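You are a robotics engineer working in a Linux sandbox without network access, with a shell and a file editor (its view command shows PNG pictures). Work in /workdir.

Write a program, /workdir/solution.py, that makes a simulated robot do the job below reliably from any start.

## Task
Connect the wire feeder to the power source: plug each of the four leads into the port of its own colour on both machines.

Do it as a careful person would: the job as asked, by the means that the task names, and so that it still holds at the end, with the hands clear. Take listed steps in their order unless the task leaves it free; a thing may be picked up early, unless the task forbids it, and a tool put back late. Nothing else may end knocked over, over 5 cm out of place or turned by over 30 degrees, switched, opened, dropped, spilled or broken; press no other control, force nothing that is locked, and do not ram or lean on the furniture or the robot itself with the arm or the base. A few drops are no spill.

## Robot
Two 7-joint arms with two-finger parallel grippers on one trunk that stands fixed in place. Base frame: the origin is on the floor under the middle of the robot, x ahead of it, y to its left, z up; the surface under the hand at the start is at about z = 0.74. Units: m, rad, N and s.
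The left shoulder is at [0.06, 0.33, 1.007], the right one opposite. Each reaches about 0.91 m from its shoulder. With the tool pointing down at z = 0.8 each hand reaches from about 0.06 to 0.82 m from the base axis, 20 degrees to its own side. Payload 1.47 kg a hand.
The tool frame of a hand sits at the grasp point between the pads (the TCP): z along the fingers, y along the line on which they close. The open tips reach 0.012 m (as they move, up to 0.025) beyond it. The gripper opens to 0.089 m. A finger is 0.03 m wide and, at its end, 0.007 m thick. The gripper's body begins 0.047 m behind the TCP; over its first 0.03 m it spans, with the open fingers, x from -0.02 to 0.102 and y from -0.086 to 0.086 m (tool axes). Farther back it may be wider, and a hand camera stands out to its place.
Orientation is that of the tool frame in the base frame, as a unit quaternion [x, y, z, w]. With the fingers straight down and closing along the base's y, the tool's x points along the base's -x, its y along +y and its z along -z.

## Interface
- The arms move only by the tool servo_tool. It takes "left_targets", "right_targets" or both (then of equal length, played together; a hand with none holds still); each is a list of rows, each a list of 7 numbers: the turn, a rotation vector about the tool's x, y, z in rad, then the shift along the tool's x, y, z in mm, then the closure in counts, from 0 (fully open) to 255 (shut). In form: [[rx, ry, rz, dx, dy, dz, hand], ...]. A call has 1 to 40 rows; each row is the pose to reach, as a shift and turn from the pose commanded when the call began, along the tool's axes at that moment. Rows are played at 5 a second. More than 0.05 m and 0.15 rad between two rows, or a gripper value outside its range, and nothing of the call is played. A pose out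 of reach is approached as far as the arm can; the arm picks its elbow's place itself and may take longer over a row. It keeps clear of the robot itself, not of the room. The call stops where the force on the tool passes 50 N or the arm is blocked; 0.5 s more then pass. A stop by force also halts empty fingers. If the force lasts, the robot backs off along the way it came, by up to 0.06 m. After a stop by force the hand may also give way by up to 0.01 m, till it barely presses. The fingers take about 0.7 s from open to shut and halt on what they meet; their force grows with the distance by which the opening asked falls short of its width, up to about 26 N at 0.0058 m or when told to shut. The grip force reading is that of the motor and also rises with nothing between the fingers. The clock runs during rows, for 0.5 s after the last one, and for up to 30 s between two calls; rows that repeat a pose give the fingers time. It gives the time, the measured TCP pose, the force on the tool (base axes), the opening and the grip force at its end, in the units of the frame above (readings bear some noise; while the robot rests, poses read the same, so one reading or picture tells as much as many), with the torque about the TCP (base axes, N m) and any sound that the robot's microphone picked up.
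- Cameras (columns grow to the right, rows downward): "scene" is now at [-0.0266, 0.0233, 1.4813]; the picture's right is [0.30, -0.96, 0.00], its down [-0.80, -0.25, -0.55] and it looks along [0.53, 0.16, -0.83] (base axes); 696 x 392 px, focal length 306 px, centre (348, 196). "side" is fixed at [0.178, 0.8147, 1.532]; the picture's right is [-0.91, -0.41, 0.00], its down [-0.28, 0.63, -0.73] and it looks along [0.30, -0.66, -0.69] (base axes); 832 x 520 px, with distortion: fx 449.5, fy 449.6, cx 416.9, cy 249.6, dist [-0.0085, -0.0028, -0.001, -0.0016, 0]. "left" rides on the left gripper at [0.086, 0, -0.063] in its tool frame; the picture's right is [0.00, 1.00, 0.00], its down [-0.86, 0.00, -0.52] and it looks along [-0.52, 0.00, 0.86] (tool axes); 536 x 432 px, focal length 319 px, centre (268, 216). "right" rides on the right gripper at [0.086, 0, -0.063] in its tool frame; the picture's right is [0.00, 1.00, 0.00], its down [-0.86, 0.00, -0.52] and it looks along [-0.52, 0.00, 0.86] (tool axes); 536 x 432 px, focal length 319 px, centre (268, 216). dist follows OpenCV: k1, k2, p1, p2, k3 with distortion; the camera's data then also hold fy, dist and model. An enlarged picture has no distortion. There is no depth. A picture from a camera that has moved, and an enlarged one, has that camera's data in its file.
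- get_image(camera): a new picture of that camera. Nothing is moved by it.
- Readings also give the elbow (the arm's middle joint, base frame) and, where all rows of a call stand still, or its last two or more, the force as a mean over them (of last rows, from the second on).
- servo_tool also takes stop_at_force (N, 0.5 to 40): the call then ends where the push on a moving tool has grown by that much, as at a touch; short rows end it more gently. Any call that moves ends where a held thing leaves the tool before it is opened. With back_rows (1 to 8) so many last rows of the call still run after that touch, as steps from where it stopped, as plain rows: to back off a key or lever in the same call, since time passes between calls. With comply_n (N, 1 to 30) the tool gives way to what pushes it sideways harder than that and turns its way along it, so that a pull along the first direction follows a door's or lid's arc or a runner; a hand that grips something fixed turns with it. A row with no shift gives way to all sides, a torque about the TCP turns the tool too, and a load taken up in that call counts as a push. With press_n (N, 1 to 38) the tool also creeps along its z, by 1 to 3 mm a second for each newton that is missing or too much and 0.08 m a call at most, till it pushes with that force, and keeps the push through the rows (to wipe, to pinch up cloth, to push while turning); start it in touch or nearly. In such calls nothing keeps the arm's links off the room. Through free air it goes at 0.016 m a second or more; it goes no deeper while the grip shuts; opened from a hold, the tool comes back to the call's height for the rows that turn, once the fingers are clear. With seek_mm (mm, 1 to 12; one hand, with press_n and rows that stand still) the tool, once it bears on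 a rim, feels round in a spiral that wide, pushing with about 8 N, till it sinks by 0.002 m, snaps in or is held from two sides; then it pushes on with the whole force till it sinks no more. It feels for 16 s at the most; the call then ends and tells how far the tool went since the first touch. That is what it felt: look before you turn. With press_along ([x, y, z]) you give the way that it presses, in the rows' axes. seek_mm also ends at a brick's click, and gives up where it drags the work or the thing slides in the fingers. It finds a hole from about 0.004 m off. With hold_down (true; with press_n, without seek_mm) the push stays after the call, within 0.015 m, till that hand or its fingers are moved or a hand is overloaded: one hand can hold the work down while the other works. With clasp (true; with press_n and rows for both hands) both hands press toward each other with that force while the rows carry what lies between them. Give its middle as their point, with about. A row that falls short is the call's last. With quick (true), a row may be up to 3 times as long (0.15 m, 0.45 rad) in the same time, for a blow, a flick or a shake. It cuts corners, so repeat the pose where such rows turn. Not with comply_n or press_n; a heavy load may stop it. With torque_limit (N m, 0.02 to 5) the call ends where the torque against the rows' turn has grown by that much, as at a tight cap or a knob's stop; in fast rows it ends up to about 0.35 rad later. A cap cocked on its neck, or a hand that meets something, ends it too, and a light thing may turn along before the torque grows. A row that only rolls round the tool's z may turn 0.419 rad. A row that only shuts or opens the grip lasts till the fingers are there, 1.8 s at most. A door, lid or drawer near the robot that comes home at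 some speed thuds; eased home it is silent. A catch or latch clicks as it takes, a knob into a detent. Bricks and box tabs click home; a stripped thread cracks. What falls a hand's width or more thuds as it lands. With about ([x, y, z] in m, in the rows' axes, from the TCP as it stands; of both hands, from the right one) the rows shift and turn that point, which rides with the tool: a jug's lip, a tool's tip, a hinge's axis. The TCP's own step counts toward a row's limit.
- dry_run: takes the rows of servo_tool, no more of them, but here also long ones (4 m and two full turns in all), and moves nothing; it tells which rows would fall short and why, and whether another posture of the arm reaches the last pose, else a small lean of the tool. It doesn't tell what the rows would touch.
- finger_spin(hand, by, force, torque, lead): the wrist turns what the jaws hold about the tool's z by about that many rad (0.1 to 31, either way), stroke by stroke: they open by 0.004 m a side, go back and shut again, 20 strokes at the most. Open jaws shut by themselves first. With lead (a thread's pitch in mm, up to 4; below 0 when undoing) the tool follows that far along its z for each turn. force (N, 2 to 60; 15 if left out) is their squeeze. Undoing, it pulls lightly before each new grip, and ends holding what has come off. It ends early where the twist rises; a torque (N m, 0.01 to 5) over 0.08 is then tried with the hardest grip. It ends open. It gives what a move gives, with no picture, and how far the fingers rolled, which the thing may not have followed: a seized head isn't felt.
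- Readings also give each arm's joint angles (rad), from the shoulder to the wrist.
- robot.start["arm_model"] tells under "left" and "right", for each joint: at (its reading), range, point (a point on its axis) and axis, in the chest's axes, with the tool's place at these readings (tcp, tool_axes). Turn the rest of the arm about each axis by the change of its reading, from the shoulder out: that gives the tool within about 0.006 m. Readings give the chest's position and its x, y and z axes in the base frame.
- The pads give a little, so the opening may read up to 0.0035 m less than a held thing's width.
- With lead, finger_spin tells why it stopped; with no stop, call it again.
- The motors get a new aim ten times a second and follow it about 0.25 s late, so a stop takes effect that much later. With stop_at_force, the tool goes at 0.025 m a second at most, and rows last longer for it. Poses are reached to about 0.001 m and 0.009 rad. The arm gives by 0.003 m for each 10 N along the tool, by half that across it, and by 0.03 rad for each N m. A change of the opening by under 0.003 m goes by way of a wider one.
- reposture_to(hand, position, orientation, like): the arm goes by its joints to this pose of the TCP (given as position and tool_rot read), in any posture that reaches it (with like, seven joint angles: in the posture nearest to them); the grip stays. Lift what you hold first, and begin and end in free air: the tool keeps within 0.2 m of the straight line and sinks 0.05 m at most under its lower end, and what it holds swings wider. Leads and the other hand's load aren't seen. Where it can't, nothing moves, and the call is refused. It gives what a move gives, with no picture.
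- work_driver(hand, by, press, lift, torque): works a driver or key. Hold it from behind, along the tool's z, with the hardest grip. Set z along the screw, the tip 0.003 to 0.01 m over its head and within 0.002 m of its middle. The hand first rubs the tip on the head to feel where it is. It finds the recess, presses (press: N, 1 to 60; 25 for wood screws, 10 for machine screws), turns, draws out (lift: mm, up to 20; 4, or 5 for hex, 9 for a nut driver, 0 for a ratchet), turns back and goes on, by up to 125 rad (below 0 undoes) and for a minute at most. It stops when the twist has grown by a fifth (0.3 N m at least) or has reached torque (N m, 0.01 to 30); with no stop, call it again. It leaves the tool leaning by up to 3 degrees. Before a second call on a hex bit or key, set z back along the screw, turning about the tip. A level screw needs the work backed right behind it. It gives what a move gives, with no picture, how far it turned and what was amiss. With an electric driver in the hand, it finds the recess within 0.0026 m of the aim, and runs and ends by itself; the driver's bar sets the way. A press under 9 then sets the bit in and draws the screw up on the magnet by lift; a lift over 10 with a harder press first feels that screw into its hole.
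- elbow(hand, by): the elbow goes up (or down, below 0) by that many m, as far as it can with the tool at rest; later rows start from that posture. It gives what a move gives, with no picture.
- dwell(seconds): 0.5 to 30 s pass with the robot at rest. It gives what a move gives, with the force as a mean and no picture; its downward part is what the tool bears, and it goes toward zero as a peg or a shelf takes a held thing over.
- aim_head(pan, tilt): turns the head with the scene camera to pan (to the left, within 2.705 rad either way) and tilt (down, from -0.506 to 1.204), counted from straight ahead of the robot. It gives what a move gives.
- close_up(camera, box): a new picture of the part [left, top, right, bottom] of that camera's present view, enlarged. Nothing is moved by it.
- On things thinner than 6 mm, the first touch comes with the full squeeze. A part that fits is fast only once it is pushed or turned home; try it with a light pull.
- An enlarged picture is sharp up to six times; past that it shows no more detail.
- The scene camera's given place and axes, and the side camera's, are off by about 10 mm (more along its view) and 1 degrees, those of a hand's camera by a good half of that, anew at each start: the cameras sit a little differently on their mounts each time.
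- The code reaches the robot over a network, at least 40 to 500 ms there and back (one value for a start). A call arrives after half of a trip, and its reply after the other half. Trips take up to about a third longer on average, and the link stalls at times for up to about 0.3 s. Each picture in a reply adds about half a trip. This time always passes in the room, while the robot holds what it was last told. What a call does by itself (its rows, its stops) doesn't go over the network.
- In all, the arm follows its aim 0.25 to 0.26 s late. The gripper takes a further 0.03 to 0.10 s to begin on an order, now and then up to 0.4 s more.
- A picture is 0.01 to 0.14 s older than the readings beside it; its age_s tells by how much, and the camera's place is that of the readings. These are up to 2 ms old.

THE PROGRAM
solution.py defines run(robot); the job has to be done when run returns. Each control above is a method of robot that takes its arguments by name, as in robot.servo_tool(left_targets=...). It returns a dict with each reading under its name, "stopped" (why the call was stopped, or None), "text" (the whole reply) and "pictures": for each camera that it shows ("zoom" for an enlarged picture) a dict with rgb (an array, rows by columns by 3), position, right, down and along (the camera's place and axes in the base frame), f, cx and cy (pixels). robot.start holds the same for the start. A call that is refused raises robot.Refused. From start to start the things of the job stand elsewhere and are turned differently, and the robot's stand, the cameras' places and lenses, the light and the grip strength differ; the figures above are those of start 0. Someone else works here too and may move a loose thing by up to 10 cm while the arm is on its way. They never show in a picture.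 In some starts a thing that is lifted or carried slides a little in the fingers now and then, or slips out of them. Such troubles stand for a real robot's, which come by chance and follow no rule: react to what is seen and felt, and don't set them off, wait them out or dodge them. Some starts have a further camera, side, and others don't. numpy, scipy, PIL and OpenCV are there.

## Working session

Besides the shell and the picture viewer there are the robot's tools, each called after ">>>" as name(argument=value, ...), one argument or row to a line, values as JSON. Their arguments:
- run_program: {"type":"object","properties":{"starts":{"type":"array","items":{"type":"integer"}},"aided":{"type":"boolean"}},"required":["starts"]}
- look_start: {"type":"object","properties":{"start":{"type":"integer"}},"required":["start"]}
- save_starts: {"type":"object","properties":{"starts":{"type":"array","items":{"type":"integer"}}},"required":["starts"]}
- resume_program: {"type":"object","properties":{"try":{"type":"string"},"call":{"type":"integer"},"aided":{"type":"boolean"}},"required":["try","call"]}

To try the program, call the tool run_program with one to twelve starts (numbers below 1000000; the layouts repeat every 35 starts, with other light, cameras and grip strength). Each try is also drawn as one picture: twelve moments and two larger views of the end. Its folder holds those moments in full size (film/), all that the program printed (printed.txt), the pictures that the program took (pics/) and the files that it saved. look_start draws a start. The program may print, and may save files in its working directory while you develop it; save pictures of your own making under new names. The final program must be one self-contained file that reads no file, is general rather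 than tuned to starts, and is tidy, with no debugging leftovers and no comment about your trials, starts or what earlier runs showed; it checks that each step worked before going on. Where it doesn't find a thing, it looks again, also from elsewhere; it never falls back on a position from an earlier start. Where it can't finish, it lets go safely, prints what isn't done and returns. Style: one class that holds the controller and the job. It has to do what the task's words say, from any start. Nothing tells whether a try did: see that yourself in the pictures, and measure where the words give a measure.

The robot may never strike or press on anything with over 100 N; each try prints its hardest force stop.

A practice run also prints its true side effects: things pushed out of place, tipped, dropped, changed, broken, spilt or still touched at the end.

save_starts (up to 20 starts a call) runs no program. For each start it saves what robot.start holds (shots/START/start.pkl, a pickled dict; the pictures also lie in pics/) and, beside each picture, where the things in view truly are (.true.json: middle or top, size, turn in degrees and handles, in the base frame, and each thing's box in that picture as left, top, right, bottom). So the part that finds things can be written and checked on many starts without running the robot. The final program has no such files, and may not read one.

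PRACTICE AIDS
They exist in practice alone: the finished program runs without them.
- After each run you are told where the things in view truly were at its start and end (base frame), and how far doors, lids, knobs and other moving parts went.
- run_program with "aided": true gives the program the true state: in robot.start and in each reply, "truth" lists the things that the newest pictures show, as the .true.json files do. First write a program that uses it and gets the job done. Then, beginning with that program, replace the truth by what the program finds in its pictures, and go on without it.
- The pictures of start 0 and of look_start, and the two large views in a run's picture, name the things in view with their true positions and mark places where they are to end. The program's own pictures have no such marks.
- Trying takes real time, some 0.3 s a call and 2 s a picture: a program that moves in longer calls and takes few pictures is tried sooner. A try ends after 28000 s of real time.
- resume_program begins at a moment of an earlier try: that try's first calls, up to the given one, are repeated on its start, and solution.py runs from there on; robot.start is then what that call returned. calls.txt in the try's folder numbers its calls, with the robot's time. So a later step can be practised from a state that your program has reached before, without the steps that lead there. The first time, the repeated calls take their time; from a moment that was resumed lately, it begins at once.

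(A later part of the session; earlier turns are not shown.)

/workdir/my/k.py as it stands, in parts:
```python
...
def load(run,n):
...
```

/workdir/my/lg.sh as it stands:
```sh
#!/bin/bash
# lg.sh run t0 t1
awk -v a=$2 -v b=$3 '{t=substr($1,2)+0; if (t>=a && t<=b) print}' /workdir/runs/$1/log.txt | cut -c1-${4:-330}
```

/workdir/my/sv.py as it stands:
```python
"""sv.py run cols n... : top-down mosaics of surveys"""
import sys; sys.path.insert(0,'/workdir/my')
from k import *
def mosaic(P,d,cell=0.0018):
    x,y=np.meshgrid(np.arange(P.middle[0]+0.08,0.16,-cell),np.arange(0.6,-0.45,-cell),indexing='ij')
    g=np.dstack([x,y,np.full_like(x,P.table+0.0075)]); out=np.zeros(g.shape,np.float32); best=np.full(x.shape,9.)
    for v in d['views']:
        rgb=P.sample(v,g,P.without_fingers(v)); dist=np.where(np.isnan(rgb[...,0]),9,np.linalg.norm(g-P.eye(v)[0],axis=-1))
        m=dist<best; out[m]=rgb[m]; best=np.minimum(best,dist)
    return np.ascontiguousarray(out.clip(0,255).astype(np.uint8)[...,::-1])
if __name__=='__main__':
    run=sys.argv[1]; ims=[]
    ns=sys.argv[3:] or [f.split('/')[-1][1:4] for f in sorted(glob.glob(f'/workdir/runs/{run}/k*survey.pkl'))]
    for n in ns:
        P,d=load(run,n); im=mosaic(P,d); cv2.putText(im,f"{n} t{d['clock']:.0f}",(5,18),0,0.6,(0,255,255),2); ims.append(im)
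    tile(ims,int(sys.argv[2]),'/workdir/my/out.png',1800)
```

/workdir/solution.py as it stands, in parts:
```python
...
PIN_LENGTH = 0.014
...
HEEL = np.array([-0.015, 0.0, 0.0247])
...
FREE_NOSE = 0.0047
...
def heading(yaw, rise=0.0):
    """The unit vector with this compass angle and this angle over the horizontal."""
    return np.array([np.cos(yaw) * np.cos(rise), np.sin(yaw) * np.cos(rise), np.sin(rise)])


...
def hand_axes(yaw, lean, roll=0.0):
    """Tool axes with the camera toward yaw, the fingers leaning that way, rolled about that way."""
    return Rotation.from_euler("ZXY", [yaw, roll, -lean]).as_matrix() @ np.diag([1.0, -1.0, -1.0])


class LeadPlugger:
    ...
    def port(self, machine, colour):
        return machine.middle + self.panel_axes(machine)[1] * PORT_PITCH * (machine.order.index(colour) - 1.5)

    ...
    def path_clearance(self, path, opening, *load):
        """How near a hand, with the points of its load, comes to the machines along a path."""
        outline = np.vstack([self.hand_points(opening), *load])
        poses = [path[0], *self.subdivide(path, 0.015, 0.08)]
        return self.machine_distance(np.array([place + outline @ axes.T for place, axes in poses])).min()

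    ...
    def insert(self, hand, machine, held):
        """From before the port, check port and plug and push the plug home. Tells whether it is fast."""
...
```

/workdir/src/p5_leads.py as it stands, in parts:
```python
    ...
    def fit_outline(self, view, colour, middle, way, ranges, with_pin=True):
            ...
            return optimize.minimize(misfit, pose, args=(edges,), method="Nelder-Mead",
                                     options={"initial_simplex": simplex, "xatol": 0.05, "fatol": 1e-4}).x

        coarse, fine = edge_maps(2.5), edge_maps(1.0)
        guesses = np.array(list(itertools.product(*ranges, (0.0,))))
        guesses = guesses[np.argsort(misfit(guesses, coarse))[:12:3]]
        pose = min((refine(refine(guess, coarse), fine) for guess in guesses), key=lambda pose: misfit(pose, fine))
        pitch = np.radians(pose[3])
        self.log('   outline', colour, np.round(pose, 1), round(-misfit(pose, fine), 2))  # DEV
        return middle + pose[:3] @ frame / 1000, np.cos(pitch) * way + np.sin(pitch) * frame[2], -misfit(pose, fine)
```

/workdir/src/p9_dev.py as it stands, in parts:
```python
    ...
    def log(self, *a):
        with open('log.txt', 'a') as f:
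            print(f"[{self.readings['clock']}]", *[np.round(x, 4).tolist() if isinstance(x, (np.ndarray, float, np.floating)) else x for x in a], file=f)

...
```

>>> run_program(
  starts=[14,15,16,17,20,21,22,23],
)

```text
start 14: the program ran to its end; ended at 835 s after 389 calls; force stops 0; side effects: none; picture: runs/013_start14/film.png
truly, at the start (base frame, m): blue water hose middle [0.288, 0.122, 0.744]; blue plug middle [0.292, 0.424, 0.747], turned -1.0 degrees; blue plug middle [0.284, -0.18, 0.747], turned 179.0 degrees; yellow gas hose middle [0.386, 0.136, 0.743]; yellow plug middle [0.421, 0.436, 0.747], turned -7.0 degrees; yellow plug middle [0.349, -0.164, 0.747], turned 173.0 degrees; black power cable middle [0.489, 0.127, 0.748]; black plug middle [0.489, 0.43, 0.75], turned -179.0 degrees; black plug middle [0.484, -0.175, 0.75], turned -3.0 degrees; red return hose middle [0.534, 0.029, 0.744]; red plug middle [0.469, 0.32, 0.747], turned 5.0 degrees; red plug middle [0.595, -0.266, 0.747], turned -170.0 degrees
truly, at the end (base frame, m): blue water hose middle [0.439, 0.08, 0.773]; blue plug middle [0.574, 0.261, 0.79], turned -81.0 degrees; blue plug middle [0.576, -0.1, 0.79], turned -91.0 degrees; yellow gas hose middle [0.433, 0.095, 0.768]; yellow plug middle [0.593, 0.135, 0.79], turned -82.0 degrees; yellow plug middle [0.578, 0.028, 0.79], turned -91.0 degrees; black power cable middle [0.436, 0.134, 0.766]; black plug middle [0.563, 0.324, 0.789], turned 99.0 degrees; black plug middle [0.577, -0.035, 0.789], turned 88.0 degrees; red return hose middle [0.444, 0.014, 0.766]; red plug middle [0.583, 0.198, 0.79], turned 99.0 degrees; red plug middle [0.574, -0.163, 0.789], turned 87.0 degrees; white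 sample box lid flap middle [0.417, -0.6, 0.741], turned to 0.0 degrees (shut 90.0, open 0.0)
truly, parts that move: white sample box lid flap turns from 90 (shut) to 0 (open) degrees: 0 at the start, 0 to 0 on the way, 0 at the end; white sample box right lid wing turns from 90 (shut) to 0 (open) degrees: 0 at the start, 0 to 0 on the way, 0 at the end
Done: all four leads are seated in both machines.
setbacks [{'red': 2, 'yellow': 1, 'blue': 1}, {'red': 1, 'black': 1}]

start 15: the program ran to its end; ended at 1503 s after 1023 calls; force stops 0; side effects: none; picture: runs/013_start15/film.png
truly, at the start (base frame, m): blue water hose middle [0.372, 0.099, 0.744]; blue plug middle [0.393, 0.401, 0.747], turned -4.0 degrees; blue plug middle [0.351, -0.202, 0.747], turned 176.0 degrees; yellow gas hose middle [0.547, 0.181, 0.743]; yellow plug middle [0.53, 0.481, 0.747], turned -1.0 degrees; yellow plug middle [0.547, -0.118, 0.747], turned 172.0 degrees; black power cable middle [0.52, 0.057, 0.746]; black plug middle [0.573, 0.351, 0.749], turned -21.0 degrees; black plug middle [0.51, -0.245, 0.749], turned -179.0 degrees; red return hose middle [0.465, 0.051, 0.744]; red plug middle [0.479, 0.353, 0.747], turned -3.0 degrees; red plug middle [0.445, -0.25, 0.747], turned 177.0 degrees
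truly, at the end (base frame, m): blue water hose middle [0.526, 0.141, 0.774]; blue plug middle [0.635, 0.337, 0.79], turned -85.0 degrees; blue plug middle [0.663, -0.057, 0.79], turned -86.0 degrees; yellow gas hose middle [0.549, 0.196, 0.767]; yellow plug middle [0.645, 0.21, 0.789], turned -86.0 degrees; yellow plug middle [0.653, 0.07, 0.79], turned -84.0 degrees; black power cable middle [0.484, 0.123, 0.759]; black plug middle [0.598, 0.257, 0.75], turned 99.0 degrees; black plug middle [0.658, 0.005, 0.79], turned 97.0 degrees; red return hose middle [0.545, 0.092, 0.764]; red plug middle [0.64, 0.273, 0.789], turned -86.0 degrees; red plug middle [0.668, -0.12, 0.79], turned -89.0 degrees; white sample box left lid wing middle [0.413, -0.647, 0.741], turned to 0.0 degrees (shut 90.0, open 0.0); white sample box lid flap middle [0.517, -0.549, 0.741], turned to 0.0 degrees (shut 90.0, open 0.0)
truly, parts that move: white sample box left lid wing turns from 90 (shut) to 0 (open) degrees: 0 at the start, 0 to 0 on the way, 0 at the end; white sample box lid flap turns from 90 (shut) to 0 (open) degrees: 0 at the start, 0 to 0 on the way, 0 at the end; white sample box lid turns from 90 (shut) to 0 (open) degrees: 0 at the start, 0 to 0 on the way, 0 at the end
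Not done: no plug was seen seated in the black port of the left machine.
setbacks [{'yellow': 8, 'black': 3}, {'yellow': 4}]

start 16: the program ran to its end; ended at 739 s after 398 calls; force stops 0; side effects: none; picture: runs/013_start16/film.png
truly, at the start (base frame, m): blue water hose middle [0.273, 0.044, 0.744]; blue plug middle [0.308, 0.345, 0.747], turned -3.0 degrees; blue plug middle [0.263, -0.258, 0.747], turned -171.0 degrees; yellow gas hose middle [0.342, -0.028, 0.745]; yellow plug middle [0.478, 0.227, 0.748], turned -45.0 degrees; yellow plug middle [0.301, -0.323, 0.747], turned -179.0 degrees; black power cable middle [0.413, -0.011, 0.744]; black plug middle [0.42, 0.291, 0.749], turned -1.0 degrees; black plug middle [0.402, -0.312, 0.749], turned 178.0 degrees; red return hose middle [0.46, 0.111, 0.744]; red plug middle [0.465, 0.413, 0.747], turned -1.0 degrees; red plug middle [0.451, -0.19, 0.747], turned 179.0 degrees; power source middle [0.658, 0.196, 0.855], turned -91.0 degrees; wire feeder middle [0.656, -0.16, 0.835], turned -106.0 degrees
truly, at the end (base frame, m): blue water hose middle [0.383, 0.058, 0.768]; blue plug middle [0.515, 0.23, 0.789], turned -90.0 degrees; blue plug middle [0.509, -0.152, 0.79], turned -106.0 degrees; yellow gas hose middle [0.386, -0.002, 0.767]; yellow plug middle [0.513, 0.102, 0.789], turned 89.0 degrees; yellow plug middle [0.544, -0.029, 0.79], turned 75.0 degrees; black power cable middle [0.394, 0.106, 0.763]; black plug middle [0.516, 0.293, 0.79], turned -89.0 degrees; black plug middle [0.526, -0.091, 0.79], turned -105.0 degrees; red return hose middle [0.383, -0.025, 0.762]; red plug middle [0.514, 0.166, 0.79], turned -91.0 degrees; red plug middle [0.492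, -0.214, 0.79], turned -106.0 degrees; white sample box lid flap middle [0.417, -0.649, 0.741], turned to 0.0 degrees (shut 90.0, open 0.0)
truly, parts that move: white sample box lid flap turns from 90 (shut) to 0 (open) degrees: 0 at the start, 0 to 0 on the way, 0 at the end; white sample box lid turns from 90 (shut) to 0 (open) degrees: 0 at the start, 0 to 0 on the way, 0 at the end; white sample box left lid wing turns from 90 (shut) to 0 (open) degrees: 0 at the start, 0 to 0 on the way, 0 at the end
Done: all four leads are seated in both machines.
setbacks [{'red': 1, 'yellow': 2}, {'red': 1, 'black': 1}]

start 17: the program ran to its end; ended at 734 s after 412 calls; force stops 0; side effects: none; picture: runs/013_start17/film.png
truly, at the start (base frame, m): blue water hose middle [0.287, 0.017, 0.744]; blue plug middle [0.268, 0.318, 0.747], turned 4.0 degrees; blue plug middle [0.307, -0.285, 0.747], turned -176.0 degrees; yellow gas hose middle [0.397, -0.019, 0.743]; yellow plug middle [0.368, 0.28, 0.747], turned 1.0 degrees; yellow plug middle [0.432, -0.319, 0.747], turned -177.0 degrees; black power cable middle [0.394, -0.045, 0.746]; black plug middle [0.426, 0.256, 0.749], turned -5.0 degrees; black plug middle [0.356, -0.345, 0.749], turned 172.0 degrees; red return hose middle [0.451, 0.086, 0.744]; red plug middle [0.457, 0.388, 0.747], turned -2.0 degrees; red plug middle [0.44, -0.216, 0.747], turned 178.0 degrees
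truly, at the end (base frame, m): blue water hose middle [0.428, 0.041, 0.768]; blue plug middle [0.569, 0.211, 0.79], turned -79.0 degrees; blue plug middle [0.559, -0.143, 0.79], turned -96.0 degrees; yellow gas hose middle [0.436, 0.052, 0.764]; yellow plug middle [0.594, 0.086, 0.79], turned -80.0 degrees; yellow plug middle [0.571, -0.016, 0.79], turned -95.0 degrees; black power cable middle [0.426, 0.098, 0.764]; black plug middle [0.556, 0.274, 0.79], turned -79.0 degrees; black plug middle [0.565, -0.079, 0.79], turned -96.0 degrees; red return hose middle [0.436, -0.026, 0.761]; red plug middle [0.581, 0.149, 0.79], turned -79.0 degrees; red plug middle [0.552, -0.207, 0.79], turned -96.0 degrees; white sample box lid flap middle [0.417, -0.649, 0.741], turned to 0.0 degrees (shut 90.0, open 0.0)
truly, parts that move: white sample box lid flap turns from 90 (shut) to 0 (open) degrees: 0 at the start, 0 to 0 on the way, 0 at the end
Done: all four leads are seated in both machines.
setbacks [{}, {'red': 1, 'blue': 4}]

start 20: the program ran to its end; ended at 561 s after 317 calls; force stops 0; side effects: none; picture: runs/013_start20/film.png
truly, at the start (base frame, m): blue water hose middle [0.339, 0.13, 0.744]; blue plug middle [0.36, 0.431, 0.747], turned -4.0 degrees; blue plug middle [0.319, -0.172, 0.747], turned 176.0 degrees; yellow gas hose middle [0.366, 0.029, 0.743]; yellow plug middle [0.378, 0.331, 0.747], turned -2.0 degrees; yellow plug middle [0.352, -0.272, 0.747], turned 178.0 degrees; black power cable middle [0.566, 0.104, 0.744]; black plug middle [0.561, 0.406, 0.749], turned 1.0 degrees; black plug middle [0.566, -0.198, 0.749], turned -179.0 degrees; red return hose middle [0.489, 0.113, 0.744]; red plug middle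 [0.482, 0.415, 0.747], turned 1.0 degrees; red plug middle [0.491, -0.189, 0.747], turned -179.0 degrees
truly, at the end (base frame, m): blue water hose middle [0.475, 0.151, 0.769]; blue plug middle [0.607, 0.338, 0.789], turned -77.0 degrees; blue plug middle [0.601, -0.054, 0.79], turned -103.0 degrees; yellow gas hose middle [0.479, 0.16, 0.765]; yellow plug middle [0.635, 0.214, 0.79], turned -78.0 degrees; yellow plug middle [0.628, 0.071, 0.79], turned -102.0 degrees; black power cable middle [0.478, 0.205, 0.762]; black plug middle [0.592, 0.4, 0.79], turned -76.0 degrees; black plug middle [0.614, 0.009, 0.789], turned -103.0 degrees; red return hose middle [0.479, 0.085, 0.762]; red plug middle [0.621, 0.276, 0.789], turned -77.0 degrees; red plug middle [0.587, -0.116, 0.79], turned -103.0 degrees; white sample box lid flap middle [0.467, -0.55, 0.741], turned to 0.0 degrees (shut 90.0, open 0.0); white sample box left lid wing middle [0.363, -0.647, 0.741], turned to 0.0 degrees (shut 90.0, open 0.0)
truly, parts that move: white sample box lid flap turns from 90 (shut) to 0 (open) degrees: 0 at the start, 0 to 0 on the way, 0 at the end; white sample box left lid wing turns from 90 (shut) to 0 (open) degrees: 0 at the start, 0 to 0 on the way, 0 at the end; white sample box lid turns from 90 (shut) to 0 (open) degrees: 0 at the start, 0 to 0 on the way, 0 at the end
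Done: all four leads are seated in both machines.
setbacks [{'black': 1}, {'yellow': 1}]

start 21: the program ran to its end; ended at 1045 s after 444 calls; force stops 0; side effects: none; picture: runs/013_start21/film.png
truly, at the start (base frame, m): blue water hose middle [0.282, -0.06, 0.744]; blue plug middle [0.279, 0.242, 0.747], turned 1.0 degrees; blue plug middle [0.285, -0.362, 0.747], turned -179.0 degrees; yellow gas hose middle [0.446, 0.12, 0.743]; yellow plug middle [0.515, 0.415, 0.747], turned -9.0 degrees; yellow plug middle [0.392, -0.179, 0.747], turned 173.0 degrees; black power cable middle [0.498, -0.019, 0.746]; black plug middle [0.533, 0.282, 0.749], turned -6.0 degrees; black plug middle [0.453, -0.318, 0.749], turned 170.0 degrees; red return hose middle [0.452, 0.059, 0.745]; red plug middle [0.436, 0.36, 0.747], turned -2.0 degrees; red plug middle [0.522, -0.231, 0.747], turned -155.0 degrees
truly, at the end (base frame, m): blue water hose middle [0.465, 0.091, 0.769]; blue plug middle [0.58, 0.254, 0.79], turned -92.0 degrees; blue plug middle [0.612, -0.112, 0.79], turned -109.0 degrees; yellow gas hose middle [0.424, 0.061, 0.755]; yellow plug middle [0.575, 0.126, 0.79], turned -93.0 degrees; yellow plug middle [0.396, -0.202, 0.747], turned 177.0 degrees; black power cable middle [0.476, 0.135, 0.767]; black plug middle [0.582, 0.318, 0.79], turned 89.0 degrees; black plug middle [0.632, -0.051, 0.79], turned 71.0 degrees; red return hose middle [0.455, 0.023, 0.763]; red plug middle [0.577, 0.19, 0.79], turned -92.0 degrees; red plug middle [0.592, -0.173, 0.79], turned -109.0 degrees
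truly, parts that move: white sample box lid flap turns from 90 (shut) to 0 (open) degrees: 0 at the start, 0 to 0 on the way, 0 at the end; white sample box lid turns from 90 (shut) to 0 (open) degrees: 0 at the start, 0 to 0 on the way, 0 at the end
Not done: no plug was seen seated in the yellow port of the right machine.
setbacks [{'black': 2, 'red': 1, 'yellow': 1}, {}]

start 22: the program ran to its end; ended at 985 s after 516 calls; force stops 0; side effects: none; picture: runs/013_start22/film.png
truly, at the start (base frame, m): blue water hose middle [0.354, 0.213, 0.744]; blue plug middle [0.38, 0.514, 0.747], turned -5.0 degrees; blue plug middle [0.328, -0.088, 0.747], turned 175.0 degrees; yellow gas hose middle [0.374, 0.066, 0.743]; yellow plug middle [0.431, 0.363, 0.747], turned -11.0 degrees; yellow plug middle [0.314, -0.23, 0.747], turned 169.0 degrees; black power cable middle [0.516, 0.061, 0.744]; black plug middle [0.534, 0.364, 0.749], turned 0.0 degrees; black plug middle [0.479, -0.239, 0.749], turned 173.0 degrees; red return hose middle [0.495, 0.142, 0.745]; red plug middle [0.475, 0.444, 0.747], turned 3.0 degrees; red plug middle [0.531, -0.157, 0.748], turned -167.0 degrees
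truly, at the end (base frame, m): blue water hose middle [0.43, 0.14, 0.774]; blue plug middle [0.573, 0.331, 0.79], turned -87.0 degrees; blue plug middle [0.54, -0.064, 0.79], turned -92.0 degrees; yellow gas hose middle [0.408, 0.136, 0.763]; yellow plug middle [0.578, 0.203, 0.79], turned -87.0 degrees; yellow plug middle [0.545, 0.064, 0.79], turned -92.0 degrees; black power cable middle [0.433, 0.203, 0.768]; black plug middle [0.569, 0.395, 0.79], turned -86.0 degrees; black plug middle [0.543, 0.0, 0.79], turned -93.0 degrees; red return hose middle [0.432, 0.074, 0.764]; red plug middle [0.576, 0.267, 0.789], turned 94.0 degrees; red plug middle [0.537, -0.127, 0.79], turned 87.0 degrees; white sample box lid flap middle [0.467, -0.549, 0.741], turned to 0.0 degrees (shut 90.0, open 0.0); white sample box left lid wing middle [0.363, -0.647, 0.741], turned to 0.0 degrees (shut 90.0, open 0.0)
truly, parts that move: white sample box lid flap turns from 90 (shut) to 0 (open) degrees: 0 at the start, 0 to 0 on the way, 0 at the end; white sample box left lid wing turns from 90 (shut) to 0 (open) degrees: 0 at the start, 0 to 0 on the way, 0 at the end; white sample box lid turns from 90 (shut) to 0 (open) degrees: 0 at the start, 0 to 0 on the way, 0 at the end
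Done: all four leads are seated in both machines.
setbacks [{'black': 1, 'red': 1}, {'red': 4, 'black': 4}]

start 23: the program ran to its end; ended at 593 s after 310 calls; force stops 0; side effects: none; picture: runs/013_start23/film.png
truly, at the start (base frame, m): blue water hose middle [0.345, 0.153, 0.745]; blue plug middle [0.262, 0.444, 0.747], turned 14.0 degrees; blue plug middle [0.438, -0.135, 0.747], turned -161.0 degrees; yellow gas hose middle [0.289, 0.124, 0.743]; yellow plug middle [0.351, 0.417, 0.747], turned -16.0 degrees; yellow plug middle [0.239, -0.173, 0.747], turned 168.0 degrees; black power cable middle [0.401, 0.124, 0.746]; black plug middle [0.407, 0.425, 0.749], turned -2.0 degrees; black plug middle [0.379, -0.176, 0.749], turned 174.0 degrees; red return hose middle [0.463, 0.096, 0.744]; red plug middle [0.46, 0.398, 0.747], turned 0.0 degrees; red plug middle [0.461, -0.206, 0.747], turned -180.0 degrees; wire feeder middle [0.679, -0.005, 0.835], turned -101.0 degrees
truly, at the end (base frame, m): blue water hose middle [0.408, 0.192, 0.765]; blue plug middle [0.541, 0.381, 0.79], turned -78.0 degrees; blue plug middle [0.532, -0.009, 0.79], turned -101.0 degrees; yellow gas hose middle [0.408, 0.195, 0.765]; yellow plug middle [0.567, 0.256, 0.789], turned -78.0 degrees; yellow plug middle [0.556, 0.117, 0.79], turned -101.0 degrees; black power cable middle [0.409, 0.25, 0.763]; black plug middle [0.527, 0.443, 0.79], turned -77.0 degrees; black plug middle [0.545, 0.054, 0.79], turned -101.0 degrees; red return hose middle [0.412, 0.129, 0.762]; red plug middle [0.554, 0.318, 0.79], turned -78.0 degrees; red plug middle [0.521, -0.072, 0.79], turned -101.0 degrees; white sample box lid flap middle [0.417, -0.499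, 0.741], turned to 0.0 degrees (shut 90.0, open 0.0); white sample box left lid wing middle [0.313, -0.597, 0.741], turned to 0.0 degrees (shut 90.0, open 0.0); white sample box lid middle [0.417, -0.6, 0.741], turned to 0.0 degrees (shut 90.0, open 0.0)
truly, parts that move: white sample box lid flap turns from 90 (shut) to 0 (open) degrees: 0 at the start, 0 to 0 on the way, 0 at the end; white sample box left lid wing turns from 90 (shut) to 0 (open) degrees: 0 at the start, 0 to 0 on the way, 0 at the end; white sample box lid turns from 90 (shut) to 0 (open) degrees: 0 at the start, 0 to 0 on the way, 0 at the end; white sample box right lid wing turns from 90 (shut) to 0 (open) degrees: 0 at the start, 0 to 0 on the way, 0 at the end
Done: all four leads are seated in both machines.
setbacks [{}, {'red': 1, 'blue': 1}]
```

```bash
cd /workdir; sed -i "s/self.log('   outline', colour, np.round(pose, 1), round(-misfit(pose, fine), 2))/self.log('   outline', colour, np.round(pose, 1), round(float(-misfit(pose, fine)), 2))/" src/p5_leads.py; sed -i "s/np.round(x, 4).tolist()/np.round(np.asarray(x, float), 3).tolist()/" src/p9_dev.py; sed -i 's/float), 3)/float), 4)/' src/p9_dev.py; python3 my/ev.py 013_start21 | cut -c1-330;  python3 my/ev.py 013_start15 | cut -c1-230; python3 my/sv.py 013_start21 3 $(ls runs/013_start21 | grep survey | cut -c2-4 | head -15)
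```

```text
013_start21
   [61.3] k1 LAY left black [0.534,0.279] 84 to [0.504,0.204] 57 spot [0.522,0.205] r 0.004 lean 0.3 clutter 0 => not in
   [146.4] k7 deliver left red push 20 depth 0.0115 False push 24 depth 0.0132 False(k10) hold(k11 [-0.4, 0.81] 0.6000000238418579) => not in
   [274.4] k16 LAY left black [0.469,0.225] 73 to [0.409,0.240] 86 spot [0.441,0.124] r 0.004 lean 0.0 clutter 31 => not in
   [426.4] k26 LAY left yellow [0.517,0.412] 72 to [0.502,0.382] 43 spot [0.517,0.412] r 0.007 lean 0.0 clutter 0 => not in
   rest: rests 0 grasps 12 rests 0 grasps 12 rests 0 grasps 12 rests 0 grasps 12 rests 0 grasps 12 rests 0 grasps 12
   ports 24 gap -1.4 5.2 clear 0.1899999976158142 col 0.0 [(5.1, 0.1899999976158142, 0.0, '50'), (5.2, 0.1899999976158142, 0.0, '63'), (4.9, 0.1899999976158142, 0.0, '76')]
013_start15
   [61.2] k1 deliver left yellow hold(k4 [1.7, 0.8] 0.6000000238418579) push 20 depth 0.0142 False push 24 depth 0.0142 False(k4) OUT[112.4] => not in
   GUESS rests 4 grasps 0 [143.3] k8 LAY right yellow [0.541,-0.121] -116 to [0.556,-0.091] -86 spot [0.541,-0.121] r 0.007 lean 0.0 clutter 0 => not in
   GUESS rests 4 grasps 0 [198.3] k13 LAY right yellow [0.605,-0.144] -85 to [0.575,-0.129] -72 spot [0.605,-0.144] r 0.007 lean 0.0 clutter 0 => not in
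   GUESS rests 4 grasps 0 [254.8] k18 LAY right yellow [0.578,-0.144] -94 to [0.578,-0.114] -72 spot [0.578,-0.144] r 0.007 lean 0.0 clutter 0 => not in
   GUESS rests 4 grasps 0 [312.7] k23 LAY right yellow [0.592,-0.140] -95 to [0.577,-0.170] -72 spot [0.592,-0.140] r 0.007 lean 0.0 clutter 0 => not in
   [436.1] k34 LAY left yellow [0.638,0.177] -27 to [0.563,0.192] 0 spot [0.558,0.180] r 0.003 lean 0.3 clutter 115 => not in
   GUESS [491.2] k39 LAY left yellow [0.418,0.226] 131 to [0.523,0.226] 86 spot [0.489,0.178] r 0.003 lean 0.0 clutter 0 => not in
   [600.4] k48 LAY left yellow [0.495,0.139] -30 to [0.555,0.169] -72 spot [0.426,0.208] r 0.003 lean 0.0 clutter 0 => not in
   GUESS rests 4 grasps 0 [728.1] k60 LAY left black [0.588,0.344] 76 to [0.558,0.359] 43 spot [0.560,0.184] r 0.004 lean 0.0 clutter 36 => not in
   [780.9] k64 LAY left yellow [0.638,0.175] 17 to [0.563,0.190] -14 spot [0.565,0.198] r 0.003 lean 0.0 clutter 0 lead not at the spot(k65) => not in
   GUESS [885.5] k76 LAY left black [0.622,0.283] 19 to [0.562,0.343] 29 spot [0.441,0.195] r 0.004 lean 0.0 clutter 0 => not in
   GUESS rests 4 grasps 0 [941.6] k81 LAY left black [0.579,0.248] 10 to [0.549,0.323] 29 spot [0.443,0.210] r 0.004 lean 0.0 clutter 0 => not in
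   GUESS rests 4 grasps 0 [1004.9] k87 deliver left blue push 20 depth 0.0112 False push 24 depth 0.0135 False(k90) => IN
   GUESS [1108.8] k95 LAY left yellow [0.496,0.282] 161 to [0.526,0.372] 72 spot [0.559,0.215] r 0.003 lean 0.0 clutter 0 NO GRIP(k97) => not in
   GUESS rests 4 grasps 0 [1157.7] k101 LAY left yellow [0.507,0.305] 172 to [0.492,0.425] 100 spot [0.581,0.216] r 0.003 lean 0.0 clutter 0 lead not at the spot(k102) => not in
   GUESS rests 4 grasps 0 [1262.0] k112 LAY left yellow [0.637,0.175] -16 to [0.532,0.175] 0 spot [0.537,0.275] r 0.003 lean 0.0 clutter 79 lead not at the spot(k113) => not in
   rest: GUESS rests 4 grasps 0 rests 4 grasps 0 GUESS rests 4 grasps 0 rests 4 grasps 0 RESEAT yellow(k125) GUESS rests 4 grasps 0 GUESS rests 4 grasps 0 GUESS rests 4 grasps 0 GUESS rests 4 grasps 0
   ports 24 gap -0.6 7.8 clear 0.20000000298023224 col 0.0 [(7.8, 0.6200000047683716, 0.86, '123'), (5.0, 0.20999999344348907, 0.0, '125'), (4.7, 0.20999999344348907, 0.0, '141'), (6.1, 0.20000000298023224, 0.0, '157')]
```

View /workdir/my/out.png

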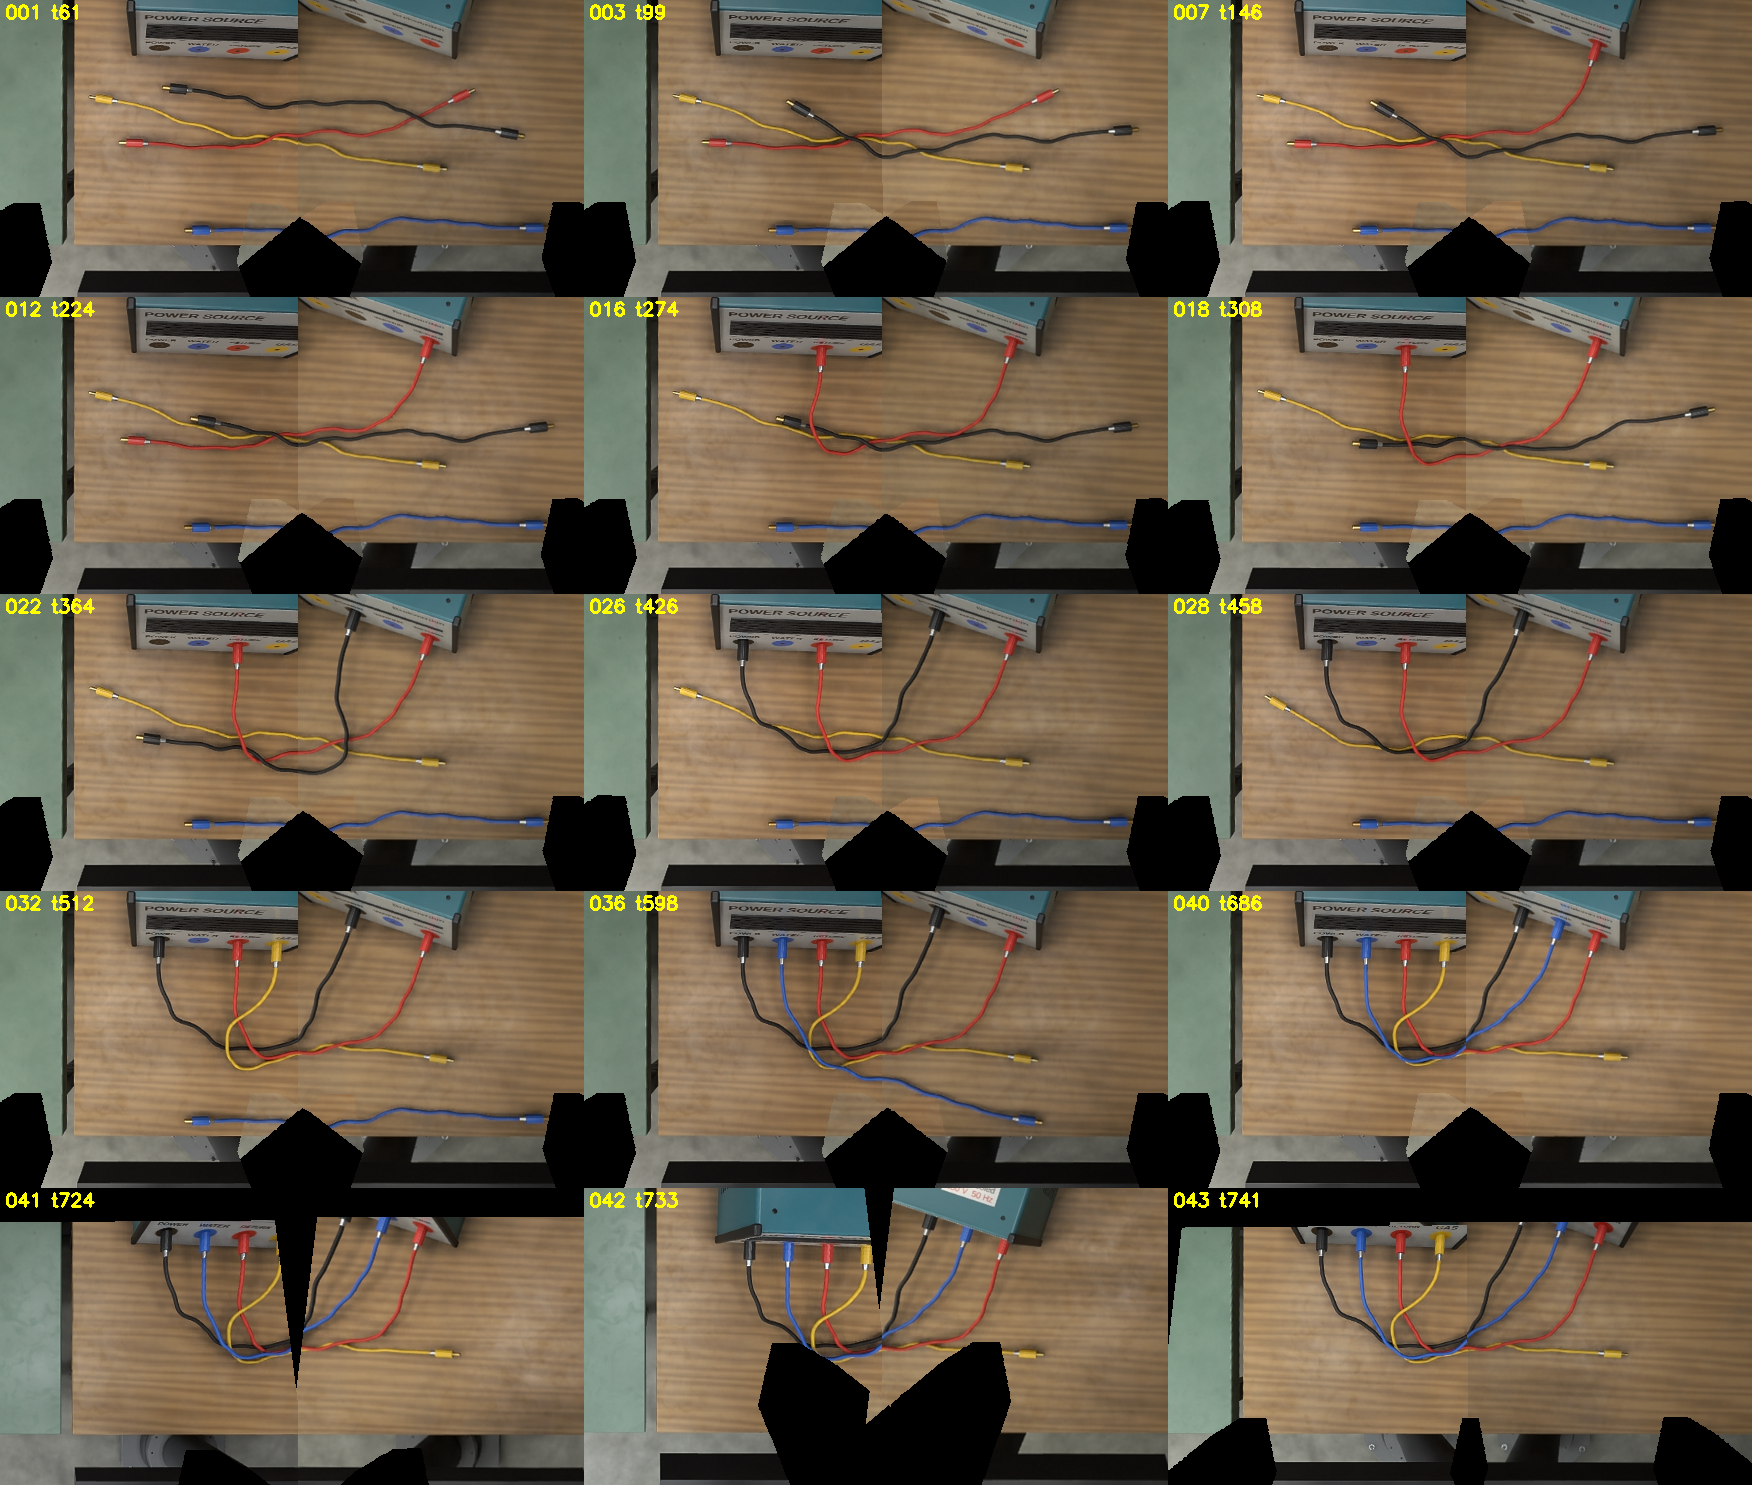

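```bash
cd /workdir && cat > my/a.py <<'E'
import sys; sys.path.insert(0,'/workdir/my')
from k import *
from solution import *
seen=set()
for f in sorted(glob.glob('runs/0*/k001_survey.pkl')):
    run=f.split('/')[1]; s=int(run.split('start')[1])%35
    if s in seen: continue
    seen.add(s)
    P,d=load(run,1); out=[]
    for m in P.machines:
        lean=0.96;radius=0.007
        tip=HEEL+radius*heading(0.0,lean-np.pi/2)+heading(0.0,lean)*(PIN_LENGTH+FREE_NOSE-2*HEEL[0]*np.cos(lean))
        row=[]
        for roll in (0,0.15,0.3,-0.15,-0.3):
            ax=hand_axes(m.yaw,lean,roll)
            path=[(P.port(m,'yellow')-g*heading(m.yaw)-ax@tip,ax) for g in (0.035,-0.014)]
            ms=P.machines; P.machines=[x for x in ms if x is not m]
            row.append(round(1000*P.path_clearance(path,0.024))); P.machines=ms
        out.append(row)
    print(s,[round(np.degrees(m.yaw)) for m in P.machines],(P.machines[0].middle-P.machines[1].middle)[:2].round(3),out)
E
python3 my/a.py; my/lg.sh 013_start15 75 125 330 | sed 's/ q \[[^]]*\]//' | grep -v -e outline -e kept | cut -c1-190;  python3 my/sv.py 013_start15 3 1 5 10 15 20 25 32 36 41 45 50 57 62 73 78
```

```text
7 [-3, -3] [-0.037  0.317] [[77, 75, 74, 80, 83], [16, 24, 32, 11, 7]]
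1 [9, 1] [0.025 0.311] [[6, 4, -1, 14, 22], [74, 76, 79, 72, 71]]
13 [18, -8] [0.014 0.296] [[10, 7, -8, 13, 17], [59, 62, 65, 57, 55]]
19 [10, 4] [-0.012  0.322] [[37, 34, 19, 42, 49], [64, 67, 71, 61, 54]]
2 [10, -4] [0.029 0.32 ] [[16, 11, 8, 23, 32], [76, 79, 83, 74, 71]]
3 [9, -9] [-0.014  0.316] [[54, 51, 38, 58, 62], [44, 47, 49, 38, 18]]
4 [0, 6] [0.008 0.324] [[44, 41, 25, 49, 56], [65, 68, 72, 62, 56]]
5 [20, -3] [-0.002  0.307] [[11, 8, -3, 14, 21], [66, 69, 72, 63, 62]]
6 [-6, -5] [-0.013  0.331] [[80, 78, 74, 83, 87], [32, 40, 48, 27, 23]]
8 [12, -13] [0.029 0.297] [[26, 18, -2, 29, 30], [48, 52, 56, 46, 43]]
9 [0, -7] [0.033 0.318] [[46, 42, 21, 50, 53], [57, 60, 65, 54, 43]]
10 [0, -3] [-0.016  0.303] [[48, 45, 44, 51, 54], [34, 34, 35, 23, 3]]
11 [9, 0] [0.005 0.316] [[29, 27, 11, 34, 40], [61, 64, 68, 59, 54]]
12 [8, -3] [-0.043  0.313] [[61, 58, 53, 64, 68], [29, 33, 40, 27, 10]]
14 [9, -1] [0.001 0.3  ] [[30, 19, 2, 30, 31], [45, 48, 51, 42, 41]]
18 [-2, -3] [-0.003  0.322] [[60, 57, 48, 63, 68], [46, 50, 55, 43, 23]]
15 [4, 5] [-0.023  0.332] [[64, 59, 40, 68, 69], [66, 70, 72, 62, 45]]
16 [-1, -16] [-0.003  0.323] [[78, 76, 72, 81, 85], [16, 24, 32, 10, 6]]
17 [11, -6] [0.014 0.295] [[24, 13, -4, 24, 25], [46, 49, 53, 44, 43]]
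20 [13, -12] [0.007 0.336] [[53, 49, 37, 59, 67], [68, 73, 77, 64, 47]]
21 [-2, -19] [-0.042  0.307] [[109, 108, 107, 110, 112], [-13, -8, -1, -20, -24]]
22 [3, -2] [0.033 0.333] [[37, 32, 27, 44, 53], [79, 82, 86, 76, 68]]
23 [12, -11] [0.008 0.333] [[49, 44, 33, 55, 62], [71, 75, 77, 66, 47]]
[75.0]    . l [0.5302, 0.4617, 0.767] err 1.3 0.001 F [0.0, -0.6, -0.1] w 0.0224
[76.4]    . l [0.5302, 0.4617, 0.767] err 1.3 0.001 F [0.3, 0.5, 0.4] w 0.0139
[76.4] INHAND nose 3.9 lean 0.96 
[91.3]    . l [0.5756, 0.2059, 0.8333] err 1.6 0.003 F [0.4, -0.3, -0.1] w 0.0139
[91.3] INHAND nose 1.7 lean 0.80 
[91.3] port seen off [0.0, 0.0, 0.0]
[94.8]    . l [0.6102, 0.2082, 0.8108] err 0.9 0.003 F [0.3, -1.4, -0.1] w 0.0139
[95.9]    . l [0.61, 0.2086, 0.812] err 1.2 0.002 F [0.2, 0.7, 0.2] w 0.0139
[96.9]    . l [0.6104, 0.2065, 0.8119] err 0.4 0.003 F [-0.3, 0.0, -0.4] w 0.0139
[99.0]    . l [0.6152, 0.2074, 0.8125] err 16.0 0.003 F [-0.6, 1.4, 0.1] w 0.0139 stopped in row 7 (left hand): the force on the tool changed by as much as was asked; the commanded pose now 
[99.0] touch depth 0.0009 False
[105.8]    . l [0.6304, 0.2078, 0.8146] err 15.3 0.084 F [-0.6, 0.2, -4.2] w 0.0139 the left tool went since the first touch: [0.0151, 0.0003, 0.0022] stopped in row 5 (left hand): it sank a
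[105.8] push 20 depth 0.0142 False
[109.5]    . l [0.6306, 0.2077, 0.8149] err 0.4 0.010 F [-23.3, -0.6, 2.1] w 0.0139
[109.5] push 24 depth 0.0142 False
[112.4]    . l [0.6035, 0.206, 0.819] err 12.7 0.021 F [0.0, 0.3, -0.3] w 0.0003 stopped in row 11 (left hand): the held thing left the tool; the commanded pose is now the measured one
[113.6]    . l [0.5856, 0.2045, 0.8193] err 1.9 0.000 F [0.6, 0.5, -0.5] w 0.0003
[115.1]    . l [0.5856, 0.2045, 0.8192] err 1.9 0.000 F [-0.2, 0.5, 1.5] w 0.022
[116.5]    . l [0.5841, 0.2052, 0.8589] err 0.9 0.003 F [0.3, 0.8, -0.7] w 0.022
[116.5] ===  yellow not in
[118.3]    . l [0.585, 0.2038, 1.0544] err 4.6 0.006 F [0.0, 0.6, -0.2] w 0.0598
[121.7]    . l [0.4774, 0.4212, 1.0982] err 0.4 0.002 F [0.4, 0.9, -0.1] w 0.0891
```

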